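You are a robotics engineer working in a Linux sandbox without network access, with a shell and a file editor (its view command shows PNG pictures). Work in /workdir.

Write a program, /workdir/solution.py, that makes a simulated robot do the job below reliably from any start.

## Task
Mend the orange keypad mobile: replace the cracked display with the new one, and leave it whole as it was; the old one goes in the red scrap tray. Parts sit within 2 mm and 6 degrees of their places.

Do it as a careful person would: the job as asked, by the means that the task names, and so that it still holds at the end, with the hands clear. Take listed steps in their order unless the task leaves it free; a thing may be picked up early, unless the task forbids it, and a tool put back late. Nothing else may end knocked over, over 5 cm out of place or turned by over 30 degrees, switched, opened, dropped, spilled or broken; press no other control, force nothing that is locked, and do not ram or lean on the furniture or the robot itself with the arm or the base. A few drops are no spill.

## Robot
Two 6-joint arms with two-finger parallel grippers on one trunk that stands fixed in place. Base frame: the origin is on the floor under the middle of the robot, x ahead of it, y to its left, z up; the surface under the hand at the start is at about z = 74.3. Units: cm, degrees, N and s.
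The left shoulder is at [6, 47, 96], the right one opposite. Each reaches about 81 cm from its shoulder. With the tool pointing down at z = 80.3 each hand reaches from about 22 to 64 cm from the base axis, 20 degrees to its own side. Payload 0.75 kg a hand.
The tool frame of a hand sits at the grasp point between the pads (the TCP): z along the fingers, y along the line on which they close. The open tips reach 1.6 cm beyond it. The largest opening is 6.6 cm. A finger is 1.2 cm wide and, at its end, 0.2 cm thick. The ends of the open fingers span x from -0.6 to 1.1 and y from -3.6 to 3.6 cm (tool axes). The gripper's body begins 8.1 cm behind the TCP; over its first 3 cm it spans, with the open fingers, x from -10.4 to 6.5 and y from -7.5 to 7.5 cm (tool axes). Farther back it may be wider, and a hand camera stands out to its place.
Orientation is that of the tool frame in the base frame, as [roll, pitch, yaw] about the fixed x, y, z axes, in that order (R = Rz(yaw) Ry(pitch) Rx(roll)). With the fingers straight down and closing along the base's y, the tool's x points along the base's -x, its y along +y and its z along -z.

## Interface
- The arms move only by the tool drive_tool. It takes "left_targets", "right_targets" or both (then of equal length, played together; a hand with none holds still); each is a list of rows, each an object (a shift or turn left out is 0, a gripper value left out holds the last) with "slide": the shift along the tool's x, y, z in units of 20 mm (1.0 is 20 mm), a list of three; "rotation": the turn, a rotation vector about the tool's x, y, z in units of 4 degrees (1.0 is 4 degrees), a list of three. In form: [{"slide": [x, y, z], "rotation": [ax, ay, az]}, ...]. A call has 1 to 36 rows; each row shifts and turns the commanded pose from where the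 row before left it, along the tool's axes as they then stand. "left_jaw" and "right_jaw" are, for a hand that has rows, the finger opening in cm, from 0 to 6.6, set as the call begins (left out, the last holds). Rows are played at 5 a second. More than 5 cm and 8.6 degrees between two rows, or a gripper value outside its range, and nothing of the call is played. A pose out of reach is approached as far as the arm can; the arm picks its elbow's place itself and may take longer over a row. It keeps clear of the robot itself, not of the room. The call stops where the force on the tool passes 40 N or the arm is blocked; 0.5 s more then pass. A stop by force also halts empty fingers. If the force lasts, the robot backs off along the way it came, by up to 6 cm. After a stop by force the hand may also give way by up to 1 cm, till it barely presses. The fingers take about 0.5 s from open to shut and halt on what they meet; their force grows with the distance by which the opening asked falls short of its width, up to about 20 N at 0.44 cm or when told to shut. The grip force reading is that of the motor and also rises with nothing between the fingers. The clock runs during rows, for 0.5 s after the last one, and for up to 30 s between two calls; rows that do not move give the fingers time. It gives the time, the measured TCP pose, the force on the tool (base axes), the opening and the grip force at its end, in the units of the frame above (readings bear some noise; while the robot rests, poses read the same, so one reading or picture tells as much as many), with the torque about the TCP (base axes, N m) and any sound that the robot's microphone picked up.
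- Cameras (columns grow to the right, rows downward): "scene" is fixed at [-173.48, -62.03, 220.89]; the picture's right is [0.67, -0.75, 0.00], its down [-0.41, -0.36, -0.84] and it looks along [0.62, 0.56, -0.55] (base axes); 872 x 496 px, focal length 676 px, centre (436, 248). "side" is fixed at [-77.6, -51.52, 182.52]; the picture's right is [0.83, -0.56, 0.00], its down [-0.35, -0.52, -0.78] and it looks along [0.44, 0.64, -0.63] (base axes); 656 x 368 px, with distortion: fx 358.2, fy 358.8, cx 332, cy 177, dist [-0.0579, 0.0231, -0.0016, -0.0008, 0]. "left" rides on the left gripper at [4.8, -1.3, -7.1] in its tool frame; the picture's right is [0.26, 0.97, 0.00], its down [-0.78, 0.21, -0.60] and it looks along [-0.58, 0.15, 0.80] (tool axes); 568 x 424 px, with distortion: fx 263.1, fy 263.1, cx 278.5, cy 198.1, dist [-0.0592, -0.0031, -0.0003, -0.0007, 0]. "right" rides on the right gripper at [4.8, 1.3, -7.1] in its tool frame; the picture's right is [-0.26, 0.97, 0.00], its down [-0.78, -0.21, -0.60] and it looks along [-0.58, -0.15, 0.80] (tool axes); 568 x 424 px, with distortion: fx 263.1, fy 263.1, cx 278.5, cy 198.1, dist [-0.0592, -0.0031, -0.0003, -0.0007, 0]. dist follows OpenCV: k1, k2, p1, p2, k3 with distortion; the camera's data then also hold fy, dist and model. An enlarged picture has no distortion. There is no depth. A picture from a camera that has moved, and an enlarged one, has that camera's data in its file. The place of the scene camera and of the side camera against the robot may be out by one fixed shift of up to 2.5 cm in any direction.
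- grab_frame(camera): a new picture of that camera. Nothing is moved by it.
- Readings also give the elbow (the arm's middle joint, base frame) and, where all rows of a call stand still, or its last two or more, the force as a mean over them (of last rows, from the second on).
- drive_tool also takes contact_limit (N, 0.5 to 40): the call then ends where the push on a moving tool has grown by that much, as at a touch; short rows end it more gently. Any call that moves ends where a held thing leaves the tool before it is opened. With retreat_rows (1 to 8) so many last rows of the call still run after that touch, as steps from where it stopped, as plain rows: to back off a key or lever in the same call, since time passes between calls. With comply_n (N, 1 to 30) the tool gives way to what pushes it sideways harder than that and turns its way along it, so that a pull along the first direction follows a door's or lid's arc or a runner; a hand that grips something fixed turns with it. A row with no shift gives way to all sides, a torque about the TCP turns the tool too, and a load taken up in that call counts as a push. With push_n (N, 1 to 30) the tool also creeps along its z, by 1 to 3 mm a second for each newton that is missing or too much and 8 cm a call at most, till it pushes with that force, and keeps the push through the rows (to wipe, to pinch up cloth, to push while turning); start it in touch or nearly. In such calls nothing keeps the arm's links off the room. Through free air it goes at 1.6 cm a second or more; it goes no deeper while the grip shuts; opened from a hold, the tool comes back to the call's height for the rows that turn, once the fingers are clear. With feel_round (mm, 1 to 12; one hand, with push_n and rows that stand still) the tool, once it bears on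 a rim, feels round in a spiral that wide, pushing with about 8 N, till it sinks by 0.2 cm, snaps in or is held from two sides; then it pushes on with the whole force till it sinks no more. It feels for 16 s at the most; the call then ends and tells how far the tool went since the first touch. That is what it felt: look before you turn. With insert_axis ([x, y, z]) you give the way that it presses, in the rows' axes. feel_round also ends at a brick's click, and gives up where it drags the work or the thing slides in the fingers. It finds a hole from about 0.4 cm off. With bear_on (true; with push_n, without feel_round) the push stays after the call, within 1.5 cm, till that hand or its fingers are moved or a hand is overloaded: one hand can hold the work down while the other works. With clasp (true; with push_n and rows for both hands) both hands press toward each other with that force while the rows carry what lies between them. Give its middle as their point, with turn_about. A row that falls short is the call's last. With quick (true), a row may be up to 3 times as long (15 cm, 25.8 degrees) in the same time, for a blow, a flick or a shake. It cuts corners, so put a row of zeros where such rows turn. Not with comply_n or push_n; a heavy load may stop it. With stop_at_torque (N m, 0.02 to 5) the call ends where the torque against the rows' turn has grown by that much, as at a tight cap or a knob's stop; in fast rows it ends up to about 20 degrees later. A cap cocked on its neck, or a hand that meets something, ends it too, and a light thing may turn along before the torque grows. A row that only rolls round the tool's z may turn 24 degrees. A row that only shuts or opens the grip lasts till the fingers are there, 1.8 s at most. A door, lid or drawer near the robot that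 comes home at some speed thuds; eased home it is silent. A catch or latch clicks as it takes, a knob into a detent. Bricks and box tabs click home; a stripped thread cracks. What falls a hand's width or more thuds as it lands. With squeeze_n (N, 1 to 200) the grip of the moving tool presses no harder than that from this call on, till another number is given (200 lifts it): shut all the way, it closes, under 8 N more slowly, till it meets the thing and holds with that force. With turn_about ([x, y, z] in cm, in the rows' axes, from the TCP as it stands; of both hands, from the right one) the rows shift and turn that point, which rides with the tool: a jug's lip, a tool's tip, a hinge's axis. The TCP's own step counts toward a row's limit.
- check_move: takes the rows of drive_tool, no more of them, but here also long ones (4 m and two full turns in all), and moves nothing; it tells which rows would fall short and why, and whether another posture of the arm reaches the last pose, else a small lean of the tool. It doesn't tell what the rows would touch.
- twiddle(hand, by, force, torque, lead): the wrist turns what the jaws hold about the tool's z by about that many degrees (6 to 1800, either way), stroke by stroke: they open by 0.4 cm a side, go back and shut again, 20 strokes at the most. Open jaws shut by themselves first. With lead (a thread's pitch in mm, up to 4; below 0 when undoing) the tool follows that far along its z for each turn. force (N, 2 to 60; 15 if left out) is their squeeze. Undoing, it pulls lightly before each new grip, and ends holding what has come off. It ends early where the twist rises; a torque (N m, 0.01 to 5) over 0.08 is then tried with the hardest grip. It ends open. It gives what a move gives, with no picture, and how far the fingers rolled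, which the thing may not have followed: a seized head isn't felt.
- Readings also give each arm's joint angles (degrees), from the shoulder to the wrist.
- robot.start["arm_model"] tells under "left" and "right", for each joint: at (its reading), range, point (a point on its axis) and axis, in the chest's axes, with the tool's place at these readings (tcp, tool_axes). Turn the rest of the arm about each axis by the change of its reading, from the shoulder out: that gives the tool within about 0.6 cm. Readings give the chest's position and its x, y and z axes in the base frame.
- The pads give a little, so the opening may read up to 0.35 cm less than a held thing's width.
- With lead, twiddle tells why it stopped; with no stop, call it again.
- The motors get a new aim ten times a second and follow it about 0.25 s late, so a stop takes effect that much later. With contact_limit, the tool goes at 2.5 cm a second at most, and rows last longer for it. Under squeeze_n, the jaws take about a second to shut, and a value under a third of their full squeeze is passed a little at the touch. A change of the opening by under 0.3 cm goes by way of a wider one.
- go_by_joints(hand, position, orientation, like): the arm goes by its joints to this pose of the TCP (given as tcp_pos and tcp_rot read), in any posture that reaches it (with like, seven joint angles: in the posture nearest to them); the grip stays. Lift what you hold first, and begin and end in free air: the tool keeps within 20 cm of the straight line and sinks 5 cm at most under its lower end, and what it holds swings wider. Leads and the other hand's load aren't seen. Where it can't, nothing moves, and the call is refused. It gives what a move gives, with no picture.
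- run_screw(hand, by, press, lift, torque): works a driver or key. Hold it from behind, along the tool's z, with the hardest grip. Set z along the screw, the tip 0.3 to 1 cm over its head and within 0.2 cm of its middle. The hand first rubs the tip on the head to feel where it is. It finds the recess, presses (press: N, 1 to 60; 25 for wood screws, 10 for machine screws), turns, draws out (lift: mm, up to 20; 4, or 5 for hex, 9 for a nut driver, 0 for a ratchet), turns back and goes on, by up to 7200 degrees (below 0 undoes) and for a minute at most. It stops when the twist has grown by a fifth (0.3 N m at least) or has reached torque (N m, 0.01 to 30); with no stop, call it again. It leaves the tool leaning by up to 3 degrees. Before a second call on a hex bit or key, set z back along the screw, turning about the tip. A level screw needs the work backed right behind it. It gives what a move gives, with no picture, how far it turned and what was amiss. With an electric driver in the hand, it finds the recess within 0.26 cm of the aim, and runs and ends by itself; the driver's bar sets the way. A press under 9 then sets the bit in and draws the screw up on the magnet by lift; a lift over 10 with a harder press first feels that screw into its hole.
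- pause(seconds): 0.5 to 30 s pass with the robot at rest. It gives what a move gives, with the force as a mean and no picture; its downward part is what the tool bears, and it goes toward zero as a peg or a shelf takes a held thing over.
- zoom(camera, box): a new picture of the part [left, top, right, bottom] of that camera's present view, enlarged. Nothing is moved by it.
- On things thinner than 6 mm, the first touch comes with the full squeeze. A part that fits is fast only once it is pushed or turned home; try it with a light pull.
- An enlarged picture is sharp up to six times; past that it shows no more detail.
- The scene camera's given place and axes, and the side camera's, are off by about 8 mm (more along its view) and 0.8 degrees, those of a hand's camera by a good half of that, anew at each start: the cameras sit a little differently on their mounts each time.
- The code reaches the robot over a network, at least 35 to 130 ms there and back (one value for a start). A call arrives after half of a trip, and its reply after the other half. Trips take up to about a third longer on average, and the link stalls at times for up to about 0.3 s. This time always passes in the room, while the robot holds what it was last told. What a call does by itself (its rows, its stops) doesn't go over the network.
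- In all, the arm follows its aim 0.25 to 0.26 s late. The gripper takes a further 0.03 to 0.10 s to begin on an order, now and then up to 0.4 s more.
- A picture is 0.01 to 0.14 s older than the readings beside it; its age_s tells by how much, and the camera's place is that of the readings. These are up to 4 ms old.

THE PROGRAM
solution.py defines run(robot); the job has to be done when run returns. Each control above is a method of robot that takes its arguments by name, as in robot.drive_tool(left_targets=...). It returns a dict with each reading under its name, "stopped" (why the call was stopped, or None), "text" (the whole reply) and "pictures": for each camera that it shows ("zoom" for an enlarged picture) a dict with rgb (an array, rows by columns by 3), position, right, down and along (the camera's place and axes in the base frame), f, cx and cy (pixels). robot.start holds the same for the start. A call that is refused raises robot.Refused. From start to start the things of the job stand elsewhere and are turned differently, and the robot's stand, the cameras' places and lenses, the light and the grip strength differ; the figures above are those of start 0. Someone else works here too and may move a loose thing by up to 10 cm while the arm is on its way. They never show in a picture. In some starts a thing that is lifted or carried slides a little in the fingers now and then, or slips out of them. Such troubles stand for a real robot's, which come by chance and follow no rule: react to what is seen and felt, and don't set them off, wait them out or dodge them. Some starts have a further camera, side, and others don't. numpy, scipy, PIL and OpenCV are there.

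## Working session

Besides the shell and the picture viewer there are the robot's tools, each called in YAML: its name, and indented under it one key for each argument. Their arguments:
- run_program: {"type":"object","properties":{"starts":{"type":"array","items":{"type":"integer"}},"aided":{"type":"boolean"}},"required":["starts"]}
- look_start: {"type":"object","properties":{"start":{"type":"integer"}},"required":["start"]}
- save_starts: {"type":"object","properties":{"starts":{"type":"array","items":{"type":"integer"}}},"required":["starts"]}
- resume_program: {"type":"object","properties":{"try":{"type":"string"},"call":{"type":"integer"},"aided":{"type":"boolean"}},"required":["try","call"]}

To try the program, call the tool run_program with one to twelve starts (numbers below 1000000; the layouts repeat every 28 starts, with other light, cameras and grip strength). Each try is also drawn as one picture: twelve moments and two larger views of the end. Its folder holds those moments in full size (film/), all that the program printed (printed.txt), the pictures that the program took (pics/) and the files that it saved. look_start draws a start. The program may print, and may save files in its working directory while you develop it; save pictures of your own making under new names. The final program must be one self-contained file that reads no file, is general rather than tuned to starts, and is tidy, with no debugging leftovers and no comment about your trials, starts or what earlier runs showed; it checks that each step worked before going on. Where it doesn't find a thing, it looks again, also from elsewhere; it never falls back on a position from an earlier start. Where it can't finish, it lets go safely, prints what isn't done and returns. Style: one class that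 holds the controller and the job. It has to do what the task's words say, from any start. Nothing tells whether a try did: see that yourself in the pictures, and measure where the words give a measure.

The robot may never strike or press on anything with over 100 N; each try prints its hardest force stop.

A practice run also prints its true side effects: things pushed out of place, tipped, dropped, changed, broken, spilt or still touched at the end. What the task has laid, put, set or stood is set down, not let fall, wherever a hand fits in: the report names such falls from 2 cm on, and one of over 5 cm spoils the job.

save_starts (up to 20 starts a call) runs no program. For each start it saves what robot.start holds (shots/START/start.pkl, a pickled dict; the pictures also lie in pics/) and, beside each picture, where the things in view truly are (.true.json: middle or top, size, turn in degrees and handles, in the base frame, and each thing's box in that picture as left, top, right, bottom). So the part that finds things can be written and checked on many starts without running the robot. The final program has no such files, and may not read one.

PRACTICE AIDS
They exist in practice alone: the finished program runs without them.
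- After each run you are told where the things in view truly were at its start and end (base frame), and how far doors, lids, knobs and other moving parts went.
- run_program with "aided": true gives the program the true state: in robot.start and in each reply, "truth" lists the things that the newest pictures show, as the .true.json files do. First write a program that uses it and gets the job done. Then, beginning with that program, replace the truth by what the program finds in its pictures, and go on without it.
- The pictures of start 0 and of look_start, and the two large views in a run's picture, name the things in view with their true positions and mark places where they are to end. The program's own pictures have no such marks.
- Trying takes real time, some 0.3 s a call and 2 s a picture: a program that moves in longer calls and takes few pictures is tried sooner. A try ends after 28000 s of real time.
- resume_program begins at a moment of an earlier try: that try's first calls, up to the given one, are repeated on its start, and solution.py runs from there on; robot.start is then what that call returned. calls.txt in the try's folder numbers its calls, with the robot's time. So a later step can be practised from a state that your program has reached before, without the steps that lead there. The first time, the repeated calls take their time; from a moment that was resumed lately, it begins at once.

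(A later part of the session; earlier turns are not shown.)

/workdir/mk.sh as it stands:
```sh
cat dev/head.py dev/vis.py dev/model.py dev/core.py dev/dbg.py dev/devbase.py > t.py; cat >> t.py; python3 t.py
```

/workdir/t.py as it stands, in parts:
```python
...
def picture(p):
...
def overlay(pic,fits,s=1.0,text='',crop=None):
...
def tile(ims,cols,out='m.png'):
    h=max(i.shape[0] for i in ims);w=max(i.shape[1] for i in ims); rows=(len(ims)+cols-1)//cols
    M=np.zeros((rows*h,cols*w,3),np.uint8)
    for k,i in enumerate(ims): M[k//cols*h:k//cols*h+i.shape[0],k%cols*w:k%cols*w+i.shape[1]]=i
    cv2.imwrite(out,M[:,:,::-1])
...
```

```bash
cd /workdir; grep -v "new display" runs/015_start0/printed.txt | cut -c1-150
```

```text
mount left [ 4.345 -1.295 -8.739] [-0.413 -0.086 -0.141] 0.7368421052631579
fix left share 0.97 n 148 jump [ 0.88 -0.06  0.31  0.28 -0.95  1.47] tip [  0.99 -12.86   9.9 ]
fix left share 0.97 n 710 jump [ 0.02  0.01  0.1  -0.22 -0.89 -0.51] tip [-0.25  0.18  7.91]
CK cover call 9
MOVE 0 2.0 5.4
fix left share 0.80 n 129 jump [-0.21  0.01 -0.02 -0.1   0.46  0.1 ] tip [-0.24  0.11  3.55]
down t=15.9 tip [-0.05  0.06  2.06] w 6.53 0.1 F [ 1.3 -0.8  0. ] e [-0.2 -0.8 -0.1  0.1  0.2 -0.3]
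shut t=17.7 tip [-0.04  0.01  2.05] w 5.35 20.1 F [ 2.8 -2.5  3.3] e [-0.2 -0.8 -0.2 -0.   0.1 -0.2]
   truth front shell [0.1  0.1  1.23] [13.2, 5.4, 1.3] -90.0 0 [0.  1.3]
   truth grey middle frame [0.1  0.1  1.63] [13.2, 5.4, 1.4] -90.0 0 [0.3 1.8]
   truth orange back cover [0.1  0.1  2.53] [13.2, 5.4, 0.9] -90.0 0 [1.5 2.4]
pull t=18.5 tip [-0.05 -0.    2.05] w 5.35 20.1 F [ 5.3 -6.8  0.1] e [-0.2 -1.2 -0.4 -0.1  0.8 -0.1]
pull t=19.3 tip [-0.05 -0.02  2.06] w 5.35 20.3 F [ 5.1 -5.7 -7.6] e [-0.2 -1.6 -0.5 -0.1  1.3 -0. ]
   truth front shell [0.1  0.1  1.23] [13.2, 5.4, 1.3] -90.0 0 [0.  1.3]
   truth grey middle frame [0.1  0.1  1.73] [13.2, 5.4, 1.4] -90.0 0 [0.3 1.8]
   truth orange back cover [0.1  0.1  2.53] [13.2, 5.4, 0.9] -90.0 0 [1.5 2.4]
  ! 20.2 None ['heard: pop, pop']
pull t=20.2 tip [-0.17 -0.12  2.15] w 5.35 20.0 F [ 5.8 -5.6 -3.8] e [-0.2 -2.1 -0.5 -0.2  1.1  0.1]
   truth front shell [0.1  0.1  1.23] [13.2, 5.4, 1.3] -90.0 0 [0.  1.3]
   truth grey middle frame [ 0.1  -0.    1.73] [13.2, 5.4, 1.4] -90.0 0 [0.3 1.8]
   truth orange back cover [-0.   -0.    2.63] [13.2, 5.4, 0.9] -90.0 1 [1.5 2.5]
pull t=21.0 tip [-0.14 -0.25  2.6 ] w 5.35 20.0 F [ 4.1 -6.6 -3.2] e [-0.2 -2.  -0.6 -0.2  1.  -0.5]
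   truth blue main board [0.1  0.1  1.73] [12.4, 4.7, 0.4] -90.0 0 [0.9 1.4]
   truth front shell [0.1  0.1  1.23] [13.2, 5.4, 1.3] -90.0 0 [0.  1.3]
   truth grey middle frame [-0.   -0.    1.93] [13.2, 5.4, 1.4] -90.0 2 [0.3 2.3]
   truth orange back cover [ 0.   -0.2   3.13] [13.2, 5.4, 0.9] -90.0 1 [2. 3.]
   truth cracked display [3.3  0.17 1.23] [5.2, 4.2, 0.5] -90.0 0 [0.3 0.8]
pull t=21.9 tip [-0.14 -0.35  3.05] w 5.35 20.4 F [ 4.8 -5.7 -4.2] e [-0.3 -1.9 -0.9 -0.3  1.1 -0.4]
pull t=22.6 tip [-0.16 -0.46  3.51] w 5.35 20.2 F [ 2.3 -5.4 -3. ] e [-0.3 -1.8 -1.2 -0.3  1.1 -0.4]
   truth blue main board [0.1  0.1  1.73] [12.4, 4.7, 0.4] -90.0 0 [0.9 1.3]
   truth green phone battery [-2.8  -0.16  2.13] [5.3, 4.0, 1.0] -91.0 0 [1.  2.1]
   truth black speaker box [ 3.5  -0.13  2.13] [1.5, 3.0, 1.0] -91.0 0 [1. 2.]
   truth camera module [5.3  0.01 2.13] [1.2, 1.2, 0.9] -91.0 0 [1. 2.]
   truth front shell [0.1  0.1  1.23] [13.2, 5.4, 1.3] -90.0 0 [0.  1.3]
   truth grey middle frame [ 0.   -0.2   2.43] [13.2, 5.4, 1.4] -91.0 7 [0.3 3.2]
   truth orange back cover [ 0.01 -0.4   4.03] [13.2, 5.4, 0.9] -90.0 1 [2.9 4. ]
   truth cracked display [3.3  0.17 1.23] [5.2, 4.2, 0.5] -90.0 0 [0.3 0.8]
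pull t=23.5 tip [-0.24 -0.52  3.96] w 5.35 19.7 F [ 2.9 -4.4 -2.5] e [-0.3 -1.8 -1.3 -0.2  1.  -0.2]
   truth blue main board [0.1  0.1  1.73] [12.4, 4.7, 0.4] -90.0 0 [0.9 1.3]
   truth green phone battery [-2.8  -0.26  2.13] [5.3, 4.0, 1.0] -90.0 0 [1.  2.1]
   truth black speaker box [ 3.5  -0.13  2.13] [1.5, 3.0, 1.0] -91.0 0 [1. 2.]
   truth camera module [5.3  0.01 2.13] [1.2, 1.2, 0.9] -91.0 0 [1. 2.]
   truth front shell [0.1  0.1  1.23] [13.2, 5.4, 1.3] -90.0 0 [0.  1.3]
   truth grey middle frame [ 0.   -0.2   2.53] [13.2, 5.4, 1.4] -90.0 11 [0.3 3.6]
   truth orange back cover [-0.09 -0.41  4.43] [13.2, 5.4, 0.9] -90.0 1 [3.3 4.4]
   truth cracked display [3.3  0.17 1.23] [5.2, 4.2, 0.5] -90.0 0 [0.3 0.8]
set t=30.3 tip [ -4.81 -18.95  -1.25] w 5.35 19.9 F [-0.7  3.1  7.5] e [-0.2  0.2 -0.3  0.8 -0.5 -0.8]
   truth front shell [0.1  0.1  1.23] [13.2, 5.4, 1.3] -90.0 0 [0.  1.3]
   truth grey middle frame [ 0.   -0.2   2.23] [13.2, 5.4, 1.4] -89.0 6 [0.3 2.9]
   truth orange back cover [ -4.29 -18.9   -0.97] [13.2, 5.4, 0.9] -90.0 0 [-2.  -1.1]
fix left share 0.82 n 217 jump [ 0.12  0.   -0.06 -0.06 -0.22  0.08] tip [-0.02 -0.1   7.99]
   truth blue main board [0.12 0.18 1.96] [12.4, 4.7, 0.4] -90.0 0 [0.9 1.4]
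   truth green phone battery [-2.77 -0.2   2.36] [5.3, 4.0, 1.0] -90.0 0 [1.  2.1]
   truth black speaker box [ 3.43 -0.03  2.36] [1.5, 3.0, 1.0] -90.0 0 [1. 2.]
   truth camera module [5.23 0.12 2.36] [1.2, 1.2, 0.9] -90.0 4 [1.  2.1]
   truth front shell [0.12 0.18 1.46] [13.2, 5.4, 1.3] -90.0 0 [0.  1.3]
   truth grey middle frame [ 0.03 -0.12  2.46] [13.2, 5.4, 1.4] -89.0 6 [0.3 2.9]
   truth orange back cover [ -4.17 -18.84  -0.74] [13.2, 5.4, 0.9] -90.0 0 [-2.  -1.1]
fix left share 0.85 n 236 jump [-0.06 -0.08 -0.04 -0.07 -0.18  0.02] tip [ 3.   -0.19  4.23]
fix left share 0.85 n 194 jump [ 0.25 -0.03  0.03 -0.32 -0.28 -0.51] tip [-1.84  0.14  4.12]
fix left share 0.86 n 187 jump [-0.06  0.06 -0.02  0.2  -0.18  0.06] tip [ 3.02 -4.09  4.97]
fix left share 0.65 n 165 jump [-0.04 -0.   -0.05  0.12  0.    0.02] tip [2.94 4.04 4.82]
CK small call 53
MOVE -2.85 1.7 4
fix left share 0.81 n 125 jump [ 0.06 -0.03  0.04 -0.03 -0.07 -0.02] tip [-2.8   0.18  3.43]
down t=51.1 tip [-2.89  0.1   1.78] w 5.2 0.0 F [ 0.3 -0.7  2.6] e [ 0.1 -0.1 -0.4  0.3  0.1 -0.1]
shut t=55.7 tip [-2.77 -0.02  1.73] w 4.13 19.6 F [ 0.6 -0.3  5.2] e [ 0.1 -0.1 -0.5 -0.2  0.2  0. ]
pull t=56.5 tip [-2.77 -0.02  1.72] w 4.13 19.9 F [ 0.3 -0.9  2.5] e [ 0.1 -0.7 -0.5 -0.3  0.7  0.2]
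pull t=57.2 tip [-2.84 -0.17  1.71] w 4.13 20.0 F [-1.3  0.4  1.2] e [ 0.1 -1.2 -0.5 -0.4  0.7  0.3]
pull t=58.0 tip [-3.01 -0.37  1.72] w 4.13 20.2 F [ 0.4 -0.4 -0.7] e [ 0.1 -1.6 -0.6 -0.3  0.5  0.2]
pull t=58.7 tip [-3.17 -0.53  1.73] w 4.13 20.2 F [ 0.1 -0.7 -1.9] e [ 0.1 -2.1 -0.6 -0.2  0.3  0.2]
pull t=59.5 tip [-3.27 -0.56  1.97] w 4.13 20.5 F [ 0.6  0.2 -3.2] e [ 0.1 -2.4 -0.4 -0.  -0.   0.1]
pull t=60.3 tip [-3.26 -0.55  2.37] w 4.13 20.0 F [ 1.7 -1.7 -4.6] e [ 0.1 -2.6 -0.4  0.   0.   0. ]
pull t=61.1 tip [-3.34 -0.62  2.9 ] w 4.13 19.8 F [ 0.7 -1.1 -3.8] e [ 0.1 -2.4 -0.7  0.1 -0.   0. ]
pull t=61.8 tip [-3.3 -0.6  3.4] w 4.13 20.4 F [ 0.3 -0.9 -4.7] e [ 0.1 -2.4 -0.6  0.1 -0.1  0. ]
   truth blue main board [-0.16 -0.07  1.44] [12.4, 4.7, 0.4] -90.0 0 [0.9 1.3]
   truth green phone battery [-3.45 -0.83  3.64] [5.3, 4.0, 1.0] -91.0 1 [2.7 3.8]
   truth black speaker box [ 2.75 -0.93  1.84] [1.5, 3.0, 1.0] -93.0 0 [1. 2.]
   truth camera module [ 4.07 -2.01  1.84] [1.2, 1.2, 0.9] -91.0 0 [1. 2.]
   truth front shell [-0.16 -0.07  0.94] [13.2, 5.4, 1.3] -90.0 0 [0.  1.3]
   truth grey middle frame [-0.74 -1.28  4.14] [13.2, 5.4, 1.4] -90.0 4 [2.7 4.9]
   truth orange back cover [ -4.66 -19.05  -1.26] [13.2, 5.4, 0.9] -90.0 0 [-2.  -1.1]
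   truth cracked display [ 3.04 -0.02  0.94] [5.2, 4.2, 0.5] -90.0 0 [0.3 0.8]
set t=68.3 tip [  7.26 -19.03  -1.24] w 4.13 20.1 F [-2.6  4.2  2.9] e [-0.3 -0.2 -0.8 -0.2 -0.3  0.2]
   truth green phone battery [  6.66 -19.67  -1.16] [5.3, 4.0, 1.0] -84.0 0 [-2. -1.]
   truth front shell [-0.16 -0.07  0.94] [13.2, 5.4, 1.3] -90.0 0 [0.  1.3]
   truth grey middle frame [  9.46 -19.72  -0.66] [13.2, 5.4, 1.4] -84.0 4 [-2.1  0.1]
   truth orange back cover [ -4.66 -19.05  -1.26] [13.2, 5.4, 0.9] -90.0 0 [-2.  -1.1]
MOVE 3.35 1.7 3
fix left share 0.86 n 179 jump [-0.02  0.01  0.04 -0.05  0.08  0.09] tip [2.91 0.23 3.23]
down t=80.0 tip [3.48 0.16 2.27] w 4.17 0.0 F [-0.7  1.6  4.6] e [ 0.2  0.2 -1.   0.   0.5 -0. ]
shut t=81.8 tip [ 3.76 -0.26  2.24] w 0.0 15.8 F [-2.3  1.9  4.1] e [-0.2  0.2 -1.  -0.2  0.3  0.1]
pull t=82.5 tip [ 3.67 -0.25  2.25] w 0.0 15.5 F [-3.8  3.1  3.8] e [-0.2 -0.2 -1.2 -0.2  0.7  0.2]
pull t=83.3 tip [ 3.39 -0.28  2.25] w 0.0 16.0 F [-3.9  4.1  0.5] e [-0.  -0.6 -1.3 -0.2  0.5  0.4]
pull t=84.1 tip [ 3.21 -0.32  2.21] w 0.0 15.9 F [ 0.4 -0.4 -1.3] e [ 0.1 -1.  -1.5 -0.1  0.6  0.4]
pull t=84.9 tip [ 3.09 -0.42  2.33] w 0.0 15.9 F [-1.2  1.5 -2. ] e [ 0.1 -1.4 -1.5 -0.2  0.5  0.6]
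pull t=85.7 tip [ 3.06 -0.5   2.45] w 0.0 15.2 F [-1.2  0.9 -2.9] e [ 0.1 -1.7 -1.5 -0.1  0.5  0.6]
pull t=86.4 tip [ 3.04 -0.52  2.68] w 0.0 15.4 F [ 1.8 -0.2 -3.1] e [ 0.1 -2.1 -1.3 -0.1  0.3  0.6]
pull t=87.3 tip [ 3.13 -0.44  3.1 ] w 0.0 15.0 F [ 0.3 -0.2 -2.9] e [ 0.1 -2.4 -0.7 -0.1  0.2  0.6]
pull t=88.3 tip [ 3.13 -0.43  3.66] w 0.0 16.1 F [ 0.9 -0.3 -2.8] e [ 0.1 -2.3 -0.8 -0.1  0.1  0.6]
pull t=89.2 tip [ 3.14 -0.42  4.07] w 0.0 15.6 F [ 0.  -0.4 -3.4] e [ 0.1 -2.4 -0.9 -0.1  0.3  0.6]
   truth blue main board [-0.16 -0.07  1.43] [12.4, 4.7, 0.4] -90.0 0 [0.9 1.3]
   truth green phone battery [  6.66 -19.66  -1.17] [5.3, 4.0, 1.0] -84.0 0 [-2. -1.]
   truth black speaker box [3.44 0.19 1.83] [1.5, 3.0, 1.0] -94.0 0 [1. 2.]
   truth camera module [ 4.87 -1.89  1.83] [1.2, 1.2, 0.9] -93.0 0 [1. 2.]
   truth front shell [-0.16 -0.07  0.93] [13.2, 5.4, 1.3] -90.0 0 [0.  1.3]
   truth grey middle frame [  9.46 -19.72  -0.67] [13.2, 5.4, 1.4] -84.0 4 [-2.1  0.1]
   truth orange back cover [ -4.65 -19.05  -1.27] [13.2, 5.4, 0.9] -90.0 0 [-2.  -1.1]
   truth cracked display [ 3.04 -0.02  0.93] [5.2, 4.2, 0.5] -90.0 0 [0.3 0.8]
set t=94.8 tip [-10.49   0.01  -0.91] w 0.0 15.8 F [-3.2  2.2  2.3] e [ 0.  -0.3 -0.4  0.3 -0.6 -0.5]
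   truth blue main board [-0.16 -0.07  1.43] [12.4, 4.7, 0.4] -90.0 0 [0.9 1.3]
   truth front shell [-0.16 -0.07  0.93] [13.2, 5.4, 1.3] -90.0 0 [0.  1.3]
   truth grey middle frame [  9.46 -19.72  -0.67] [13.2, 5.4, 1.4] -84.0 4 [-2.1  0.1]
   truth orange back cover [ -4.65 -19.05  -1.27] [13.2, 5.4, 0.9] -90.0 0 [-2.  -1.1]
MOVE 5.2 1.7 1.2
fix left share 0.75 n 134 jump [ 0.05 -0.    0.01 -0.   -0.    0.03] tip [ 5.17 -0.06  3.21]
down t=105.3 tip [ 5.09 -0.05  1.68] w 2.44 0.0 F [-0.7  0.   1.8] e [ 0.2 -0.2 -0.5  0.6  0.2 -0.2]
shut t=107.1 tip [ 5.13 -0.22  1.64] w 0.0 14.5 F [-3.4  3.6  1.8] e [ 0.1 -0.3 -0.4  0.2 -0.2  0.1]
pull t=107.9 tip [ 5.02 -0.33  1.62] w 0.0 15.6 F [-1.7  3.1  1.4] e [ 0.2 -0.6 -0.7  0.1  0.1  0.2]
pull t=108.6 tip [ 4.92 -0.43  1.61] w 0.0 15.2 F [-1.5  1.9  0.8] e [ 0.2 -1.1 -0.8  0.1  0.2  0.4]
pull t=109.4 tip [ 4.84 -0.58  1.76] w 0.0 14.7 F [-2.3  3.5 -1.6] e [ 0.2 -1.5 -0.5  0.  -0.3  0.5]
pull t=110.2 tip [ 4.79 -0.65  1.85] w 0.0 15.3 F [-1.6  1.5 -0.7] e [ 0.2 -1.9 -0.6 -0.  -0.1  0.5]
pull t=111.0 tip [ 4.74 -0.71  2.07] w 0.0 15.8 F [-0.7 -0.1 -1.4] e [ 0.2 -2.2 -0.5 -0.1 -0.3  0.6]
pull t=111.7 tip [ 4.79 -0.74  2.37] w 0.0 14.8 F [-0.8  0.4 -2.5] e [ 0.1 -2.5 -0.3 -0.1 -0.3  0.4]
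pull t=112.7 tip [ 4.77 -0.73  2.72] w 0.0 15.6 F [ 1.7 -2.7 -3.2] e [ 0.2 -2.4 -0.8 -0.2  0.1  0.6]
pull t=113.5 tip [ 4.7  -0.8   3.23] w 0.0 15.4 F [ 0.2 -0.2 -3.3] e [ 0.2 -2.3 -0.9 -0.2 -0.1  0.6]
   truth blue main board [-0.14 -0.07  1.44] [12.4, 4.7, 0.4] -90.0 0 [0.9 1.3]
   truth green phone battery [  6.67 -19.66  -1.16] [5.3, 4.0, 1.0] -84.0 0 [-2. -1.]
   truth black speaker box [ 3.16 -0.11  1.84] [1.5, 3.0, 1.0] -95.0 0 [1. 2.]
   truth camera module [ 6.63 -4.66 -1.06] [1.2, 1.2, 0.9] -64.0 90 [-2.  -0.8]
   truth front shell [-0.14 -0.07  0.94] [13.2, 5.4, 1.3] -90.0 0 [0.  1.3]
   truth grey middle frame [  9.47 -19.71  -0.66] [13.2, 5.4, 1.4] -84.0 4 [-2.1  0.1]
   truth orange back cover [ -4.64 -19.04  -1.26] [13.2, 5.4, 0.9] -90.0 0 [-2.  -1.1]
   truth cracked display [ 3.06 -0.01  0.94] [5.2, 4.2, 0.5] -90.0 0 [0.3 0.8]
  ! 120.3 stopped in row 15 (left hand): the force on the tool passed its limit at 44 N (the readings are from after the stop); the commanded pose is 
set t=120.3 tip [ 4.99 -3.38  0.55] w 0.0 0.1 F [ 2.4 -3.7  0.3] e [  1.6  22.9 -21.8  -0.4  12.    3.2]
  ! 121.7 None ['stops so far: 1, the hardest at 44 N']
  ! 125.3 None ['stops so far: 1, the hardest at 44 N']
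  ! 128.9 None ['stops so far: 1, the hardest at 44 N']
   truth blue main board [-0.14 -0.07  1.44] [12.4, 4.7, 0.4] -90.0 0 [0.9 1.3]
   truth green phone battery [  6.67 -19.66  -1.16] [5.3, 4.0, 1.0] -84.0 0 [-2. -1.]
   truth black speaker box [ 3.16 -0.11  1.84] [1.5, 3.0, 1.0] -95.0 0 [1. 2.]
   truth camera module [ 6.63 -4.66 -1.06] [1.2, 1.2, 0.9] -64.0 90 [-2.  -0.8]
   truth front shell [-0.14 -0.07  0.94] [13.2, 5.4, 1.3] -90.0 0 [0.  1.3]
   truth grey middle frame [  9.47 -19.71  -0.66] [13.2, 5.4, 1.4] -84.0 4 [-2.1  0.1]
   truth orange back cover [ -4.64 -19.04  -1.26] [13.2, 5.4, 0.9] -90.0 0 [-2.  -1.1]
  ! 131.8 None ['stops so far: 1, the hardest at 44 N']
fix left share 0.95 n 326 jump [ 0.01 -0.01 -0.26  0.02  0.18 -0.15] tip [-1.61  1.63 21.69]
   truth blue main board [-0.12 -0.05  1.41] [12.4, 4.7, 0.4] -90.0 0 [0.9 1.3]
   truth green phone battery [  6.69 -19.64  -1.19] [5.3, 4.0, 1.0] -84.0 0 [-2. -1.]
   truth black speaker box [ 3.18 -0.1   1.81] [1.5, 3.0, 1.0] -95.0 0 [1. 2.]
   truth camera module [ 6.65 -4.64 -1.09] [1.2, 1.2, 0.9] -64.0 90 [-2.  -0.8]
   truth front shell [-0.12 -0.05  0.91] [13.2, 5.4, 1.3] -90.0 0 [0.  1.3]
   truth grey middle frame [  9.49 -19.7   -0.69] [13.2, 5.4, 1.4] -84.0 4 [-2.1  0.1]
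   truth orange back cover [ -4.62 -19.02  -1.29] [13.2, 5.4, 0.9] -90.0 0 [-2.  -1.1]
  ! 136.2 None ['stops so far: 1, the hardest at 44 N']
fix left share 0.97 n 326 jump [-0.02 -0.03  0.02 -0.05  0.08 -0.  ] tip [ 2.37  2.03 18.22]
  ! 140.2 None ['stops so far: 1, the hardest at 44 N']
fix left share 0.95 n 315 jump [ 0.06 -0.02 -0.01 -0.05  0.01 -0.01] tip [-2.41  2.3  17.4 ]
  ! 144.1 None ['stops so far: 1, the hardest at 44 N']
fix left share 0.98 n 338 jump [-0.04  0.05  0.03  0.08  0.1  -0.  ] tip [ 2.37 -2.1  18.7 ]
  ! 148.1 None ['stops so far: 1, the hardest at 44 N']
fix left share 0.97 n 291 jump [ 0.05 -0.05 -0.02 -0.09 -0.04  0.04] tip [ 2.01  5.9  19.91]
CK frame call 142
MOVE 0 1.1 5.4
  ! 152.4 None ['stops so far: 1, the hardest at 44 N']
fix left share 0.96 n 329 jump [ 0.03  0.03  0.03  0.05 -0.   -0.03] tip [-0.21  2.33 16.55]
  ! 159.5 None ['stops so far: 1, the hardest at 44 N']
  ! 165.9 None ['stops so far: 1, the hardest at 44 N']
  ! 172.0 None ['stops so far: 1, the hardest at 44 N']
down t=172.0 tip [ 0.07  2.64 15.03] w 6.6 0.2 F [-3.8  3.7  0.7] e [ 2.8 15.5 -5.9 -4.2  3.1  4.9]
  ! 173.9 None ['stops so far: 1, the hardest at 44 N']
shut t=173.9 tip [ 0.17  2.7  15.04] w 0.01 15.3 F [-5.1  4.7 -0.5] e [ 2.8 15.2 -5.4 -4.2  2.9  4.7]
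   truth blue main board [-0.13 -0.07  1.43] [12.4, 4.7, 0.4] -90.0 0 [0.9 1.3]
   truth green phone battery [  6.67 -19.66  -1.17] [5.3, 4.0, 1.0] -84.0 0 [-2. -1.]
   truth black speaker box [ 3.17 -0.11  1.83] [1.5, 3.0, 1.0] -95.0 0 [1. 2.]
   truth camera module [ 6.64 -4.66 -1.07] [1.2, 1.2, 0.9] -64.0 90 [-2.  -0.8]
   truth front shell [-0.13 -0.07  0.93] [13.2, 5.4, 1.3] -90.0 0 [0.  1.3]
   truth grey middle frame [  9.47 -19.72  -0.67] [13.2, 5.4, 1.4] -84.0 4 [-2.1  0.1]
   truth orange back cover [ -4.64 -19.04  -1.27] [13.2, 5.4, 0.9] -90.0 0 [-2.  -1.1]
   truth cracked display [ 3.07 -0.02  0.93] [5.2, 4.2, 0.5] -90.0 0 [0.3 0.8]
  ! 174.8 None ['stops so far: 1, the hardest at 44 N']
pull t=174.8 tip [ 0.09  2.56 15.  ] w 0.01 15.5 F [-0.9  2.2 -0.8] e [ 2.8 14.8 -5.5 -4.3  2.9  4.8]
  ! 175.6 None ['stops so far: 1, the hardest at 44 N']
pull t=175.6 tip [ 0.02  2.48 14.93] w 0.01 15.3 F [ 3.6 -3.3 -0.9] e [ 2.8 14.3 -5.6 -4.4  3.1  5. ]
   truth blue main board [-0.13 -0.07  1.43] [12.4, 4.7, 0.4] -90.0 0 [0.9 1.3]
   truth green phone battery [  6.67 -19.66  -1.17] [5.3, 4.0, 1.0] -84.0 0 [-2. -1.]
   truth black speaker box [ 3.17 -0.11  1.83] [1.5, 3.0, 1.0] -95.0 0 [1. 2.]
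   truth camera module [ 6.64 -4.66 -1.07] [1.2, 1.2, 0.9] -64.0 90 [-2.  -0.8]
   truth front shell [-0.13 -0.07  0.93] [13.2, 5.4, 1.3] -90.0 0 [0.  1.3]
   truth grey middle frame [  9.47 -19.72  -0.67] [13.2, 5.4, 1.4] -84.0 4 [-2.1  0.1]
   truth orange back cover [ -4.64 -19.04  -1.27] [13.2, 5.4, 0.9] -90.0 0 [-2.  -1.1]
   truth cracked display [ 3.07 -0.02  0.93] [5.2, 4.2, 0.5] -90.0 0 [0.3 0.8]
  ! 176.4 None ['stops so far: 1, the hardest at 44 N']
pull t=176.4 tip [-0.12  2.28 14.83] w 0.01 15.3 F [ 0.9 -1.8 -3.2] e [ 2.8 13.9 -5.8 -4.4  3.1  4.9]
  ! 177.2 None ['stops so far: 1, the hardest at 44 N']
pull t=177.2 tip [-0.22  2.18 15.3 ] w 0.01 14.8 F [ 1.9 -2.7 -2.3] e [ 2.8 13.9 -6.  -4.3  3.2  4.9]
   truth blue main board [-0.13 -0.07  1.43] [12.4, 4.7, 0.4] -90.0 0 [0.9 1.3]
   truth green phone battery [  6.67 -19.66  -1.17] [5.3, 4.0, 1.0] -84.0 0 [-2. -1.]
   truth black speaker box [ 3.17 -0.11  1.83] [1.5, 3.0, 1.0] -95.0 0 [1. 2.]
   truth camera module [ 6.64 -4.66 -1.07] [1.2, 1.2, 0.9] -64.0 90 [-2.  -0.8]
   truth front shell [-0.13 -0.07  0.93] [13.2, 5.4, 1.3] -90.0 0 [0.  1.3]
   truth grey middle frame [  9.47 -19.72  -0.67] [13.2, 5.4, 1.4] -84.0 4 [-2.1  0.1]
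   truth orange back cover [ -4.64 -19.04  -1.27] [13.2, 5.4, 0.9] -90.0 0 [-2.  -1.1]
   truth cracked display [ 3.07 -0.02  0.93] [5.2, 4.2, 0.5] -90.0 0 [0.3 0.8]
  ! 178.0 None ['stops so far: 1, the hardest at 44 N']
pull t=178.0 tip [-0.29  2.05 15.68] w 0.01 15.0 F [ 2.2 -2.  -2.4] e [ 2.8 13.9 -6.2 -4.3  3.2  4.9]
  ! 178.8 None ['stops so far: 1, the hardest at 44 N']
pull t=178.8 tip [-0.36  1.99 16.15] w 0.01 14.7 F [ 2.3 -2.1 -2.2] e [ 2.8 14.  -6.4 -4.3  3.5  4.9]
   truth blue main board [-0.13 -0.07  1.43] [12.4, 4.7, 0.4] -90.0 0 [0.9 1.3]
   truth green phone battery [  6.67 -19.66  -1.17] [5.3, 4.0, 1.0] -84.0 0 [-2. -1.]
   truth black speaker box [ 3.17 -0.11  1.83] [1.5, 3.0, 1.0] -95.0 0 [1. 2.]
   truth camera module [ 6.64 -4.66 -1.07] [1.2, 1.2, 0.9] -64.0 90 [-2.  -0.8]
   truth front shell [-0.13 -0.07  0.93] [13.2, 5.4, 1.3] -90.0 0 [0.  1.3]
   truth grey middle frame [  9.47 -19.72  -0.67] [13.2, 5.4, 1.4] -84.0 4 [-2.1  0.1]
   truth orange back cover [ -4.64 -19.04  -1.27] [13.2, 5.4, 0.9] -90.0 0 [-2.  -1.1]
   truth cracked display [ 3.07 -0.02  0.93] [5.2, 4.2, 0.5] -90.0 0 [0.3 0.8]
  ! 179.7 None ['stops so far: 1, the hardest at 44 N']
pull t=179.7 tip [-0.49  1.85 16.56] w 0.01 15.2 F [ 0.8 -0.2 -2.9] e [ 2.8 14.1 -6.6 -4.3  3.5  4.8]
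  ! 180.5 None ['stops so far: 1, the hardest at 44 N']
pull t=180.5 tip [-0.62  1.68 17.02] w 0.01 15.4 F [ 0.8 -0.3 -2.9] e [ 2.8 14.3 -6.9 -4.3  3.4  4.9]
   truth blue main board [-0.13 -0.07  1.43] [12.4, 4.7, 0.4] -90.0 0 [0.9 1.3]
   truth green phone battery [  6.67 -19.66  -1.17] [5.3, 4.0, 1.0] -84.0 0 [-2. -1.]
   truth black speaker box [ 3.17 -0.11  1.83] [1.5, 3.0, 1.0] -95.0 0 [1. 2.]
   truth camera module [ 6.64 -4.66 -1.07] [1.2, 1.2, 0.9] -64.0 90 [-2.  -0.8]
   truth front shell [-0.13 -0.07  0.93] [13.2, 5.4, 1.3] -90.0 0 [0.  1.3]
   truth grey middle frame [  9.47 -19.72  -0.67] [13.2, 5.4, 1.4] -84.0 4 [-2.1  0.1]
   truth orange back cover [ -4.64 -19.04  -1.27] [13.2, 5.4, 0.9] -90.0 0 [-2.  -1.1]
   truth cracked display [ 3.07 -0.02  0.93] [5.2, 4.2, 0.5] -90.0 0 [0.3 0.8]
   truth blue main board [-0.13 -0.07  1.43] [12.4, 4.7, 0.4] -90.0 0 [0.9 1.3]
   truth green phone battery [  6.67 -19.66  -1.17] [5.3, 4.0, 1.0] -84.0 0 [-2. -1.]
   truth black speaker box [ 3.17 -0.11  1.83] [1.5, 3.0, 1.0] -95.0 0 [1. 2.]
   truth camera module [ 6.64 -4.66 -1.07] [1.2, 1.2, 0.9] -64.0 90 [-2.  -0.8]
   truth front shell [-0.13 -0.07  0.93] [13.2, 5.4, 1.3] -90.0 0 [0.  1.3]
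   truth grey middle frame [  9.47 -19.72  -0.67] [13.2, 5.4, 1.4] -84.0 4 [-2.1  0.1]
   truth orange back cover [ -4.64 -19.04  -1.27] [13.2, 5.4, 0.9] -90.0 0 [-2.  -1.1]
   truth cracked display [ 3.07 -0.02  0.93] [5.2, 4.2, 0.5] -90.0 0 [0.3 0.8]
  ! 184.8 None ['stops so far: 1, the hardest at 44 N']
  ! 192.8 None ['stops so far: 1, the hardest at 44 N']
  ! 194.7 None ['stops so far: 1, the hardest at 44 N']
set t=194.7 tip [ -6.96 -10.1   23.22] w 0.01 14.8 F [-3.4  3.  -1.1] e [ 3.4 16.1 -6.2 -2.9  3.3  5. ]
  ! 196.7 None ['stops so far: 1, the hardest at 44 N']
  ! 201.0 None ['stops so far: 1, the hardest at 44 N']
  ! 203.5 None ['stops so far: 1, the hardest at 44 N']
   truth blue main board [-0.13 -0.07  1.43] [12.4, 4.7, 0.4] -90.0 0 [0.9 1.3]
   truth green phone battery [  6.67 -19.66  -1.17] [5.3, 4.0, 1.0] -84.0 0 [-2. -1.]
   truth black speaker box [ 3.17 -0.11  1.83] [1.5, 3.0, 1.0] -95.0 0 [1. 2.]
   truth camera module [ 6.64 -4.66 -1.07] [1.2, 1.2, 0.9] -64.0 90 [-2.  -0.8]
   truth front shell [-0.13 -0.07  0.93] [13.2, 5.4, 1.3] -90.0 0 [0.  1.3]
   truth grey middle frame [  9.47 -19.72  -0.67] [13.2, 5.4, 1.4] -84.0 4 [-2.1  0.1]
   truth orange back cover [ -4.64 -19.04  -1.27] [13.2, 5.4, 0.9] -90.0 0 [-2.  -1.1]
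  ! 206.6 None ['stops so far: 1, the hardest at 44 N']
fix left share 0.93 n 341 jump [ 0.02 -0.01 -0.03 -0.01  0.07 -0.09] tip [-1.41  1.51 21.56]
   truth blue main board [-0.13 -0.06  1.45] [12.4, 4.7, 0.4] -90.0 0 [0.9 1.3]
   truth green phone battery [  6.68 -19.66  -1.15] [5.3, 4.0, 1.0] -84.0 0 [-2. -1.]
   truth black speaker box [ 3.17 -0.11  1.85] [1.5, 3.0, 1.0] -95.0 0 [1. 2.]
   truth camera module [ 6.64 -4.66 -1.05] [1.2, 1.2, 0.9] -64.0 90 [-2.  -0.8]
   truth front shell [-0.13 -0.06  0.95] [13.2, 5.4, 1.3] -90.0 0 [0.  1.3]
   truth grey middle frame [  9.48 -19.71  -0.65] [13.2, 5.4, 1.4] -84.0 4 [-2.1  0.1]
   truth orange back cover [ -4.64 -19.03  -1.25] [13.2, 5.4, 0.9] -90.0 0 [-2.  -1.1]
  ! 210.9 None ['stops so far: 1, the hardest at 44 N']
fix left share 0.98 n 361 jump [ 0.01  0.01  0.02 -0.01  0.07  0.03] tip [ 2.48  2.05 18.29]
  ! 214.9 None ['stops so far: 1, the hardest at 44 N']
fix left share 0.91 n 315 jump [-0.01 -0.03 -0.01  0.01  0.05 -0.04] tip [-2.45  2.31 17.27]
  ! 218.7 None ['stops so far: 1, the hardest at 44 N']
fix left share 0.97 n 339 jump [-0.02  0.01  0.02  0.01  0.02  0.04] tip [ 2.32 -2.18 18.68]
  ! 222.8 None ['stops so far: 1, the hardest at 44 N']
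fix left share 0.92 n 305 jump [ 0.07 -0.04 -0.02 -0.08 -0.04  0.01] tip [ 1.96  6.13 19.85]
CK board call 188
```

```bash
cd /workdir; grep -m1 "stopped in row" runs/015_start0/printed.txt; sh mk.sh <<'E'
log=pickle.load(open('runs/015_start0/log.pkl','rb'))
ims=[l for l in log if l['tag']=='pic' and l['side']=='right']
print(len(ims),[ (l['time'],l['pic']['rgb'].shape) for l in ims[:8]])
tile([overlay(picture(l['pic']),[],1.0,str(l['time'])) for l in ims[:9]],3)
for i,l in enumerate(log):
    if l['tag']=='play' and l['r']['stopped']: print(l['r']['text']); print(log[i-1].get('tip'))
E
```

```text
  ! 120.3 stopped in row 15 (left hand): the force on the tool passed its limit at 44 N (the readings are from after the stop); the commanded pose is now the measured one ['stops so far: 1, the hardest at 44 N', 'stopped in row 15 (left hand): the force on the tool passed its limit at 44 N (the readings are from after the stop); the commanded pose is now the measured one']
15 [(17.7, (421, 568, 3)), (19.3, (421, 568, 3)), (20.2, (421, 568, 3)), (21.0, (421, 568, 3)), (22.6, (421, 568, 3)), (23.5, (421, 568, 3)), (61.8, (421, 568, 3)), (89.2, (421, 568, 3))]
time: 120.3
left_tcp_pos: [41.91, -0.18, 78.21]
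left_tcp_rot: [173.8, -4.9, -89.3]
left_force: [2.4, -3.7, 0.3]
left_moment: [0.05, 0.1, -0.04]
left_grip_width: 0.0
left_grip_force: 0.1
left_joint angles: [50.1, 65.2, 0.0, 34.8, 8.0, 80.2, 139.1]
left_elbow: [24.91, 24.34, 103.23]
left hand out of reach, approached as far as the arm can: row 14 (row 14: joint 2 at its end (1 is at the shoulder); short by 1.7 cm and 2.0 degrees)
right_tcp_pos: [35.51, -15.57, 82.85]
right_tcp_rot: [-179.9, 30.2, -130.2]
right_force: [0.1, -0.1, 0.4]
right_moment: [0.03, 0.02, 0.06]
right_grip_width: 6.6
right_grip_force: 0.1
right_joint angles: [46.0, 15.9, 0.0, 124.5, 11.0, 9.8, -14.2]
right_elbow: [15.58, -37.07, 123.42]
left joints allow a turn about the tool's z of: [310.0, -30.0]
chest position: [0.01, -0.01, 95.99]
chest axes: [[1.0, 0.0, 0.0], [0.0, 1.0, 0.0001], [0.0, -0.0001, 1.0]]
stops so far: 1, the hardest at 44 N
stopped in row 15 (left hand): the force on the tool passed its limit at 44 N (the readings are from after the stop); the commanded pose is now the measured one
[[ 0.986  0.002  0.166  6.41 ]
 [ 0.015 -0.997 -0.076 -2.395]
 [ 0.165  0.077 -0.983  1.194]
 [ 0.     0.     0.     1.   ]]
```

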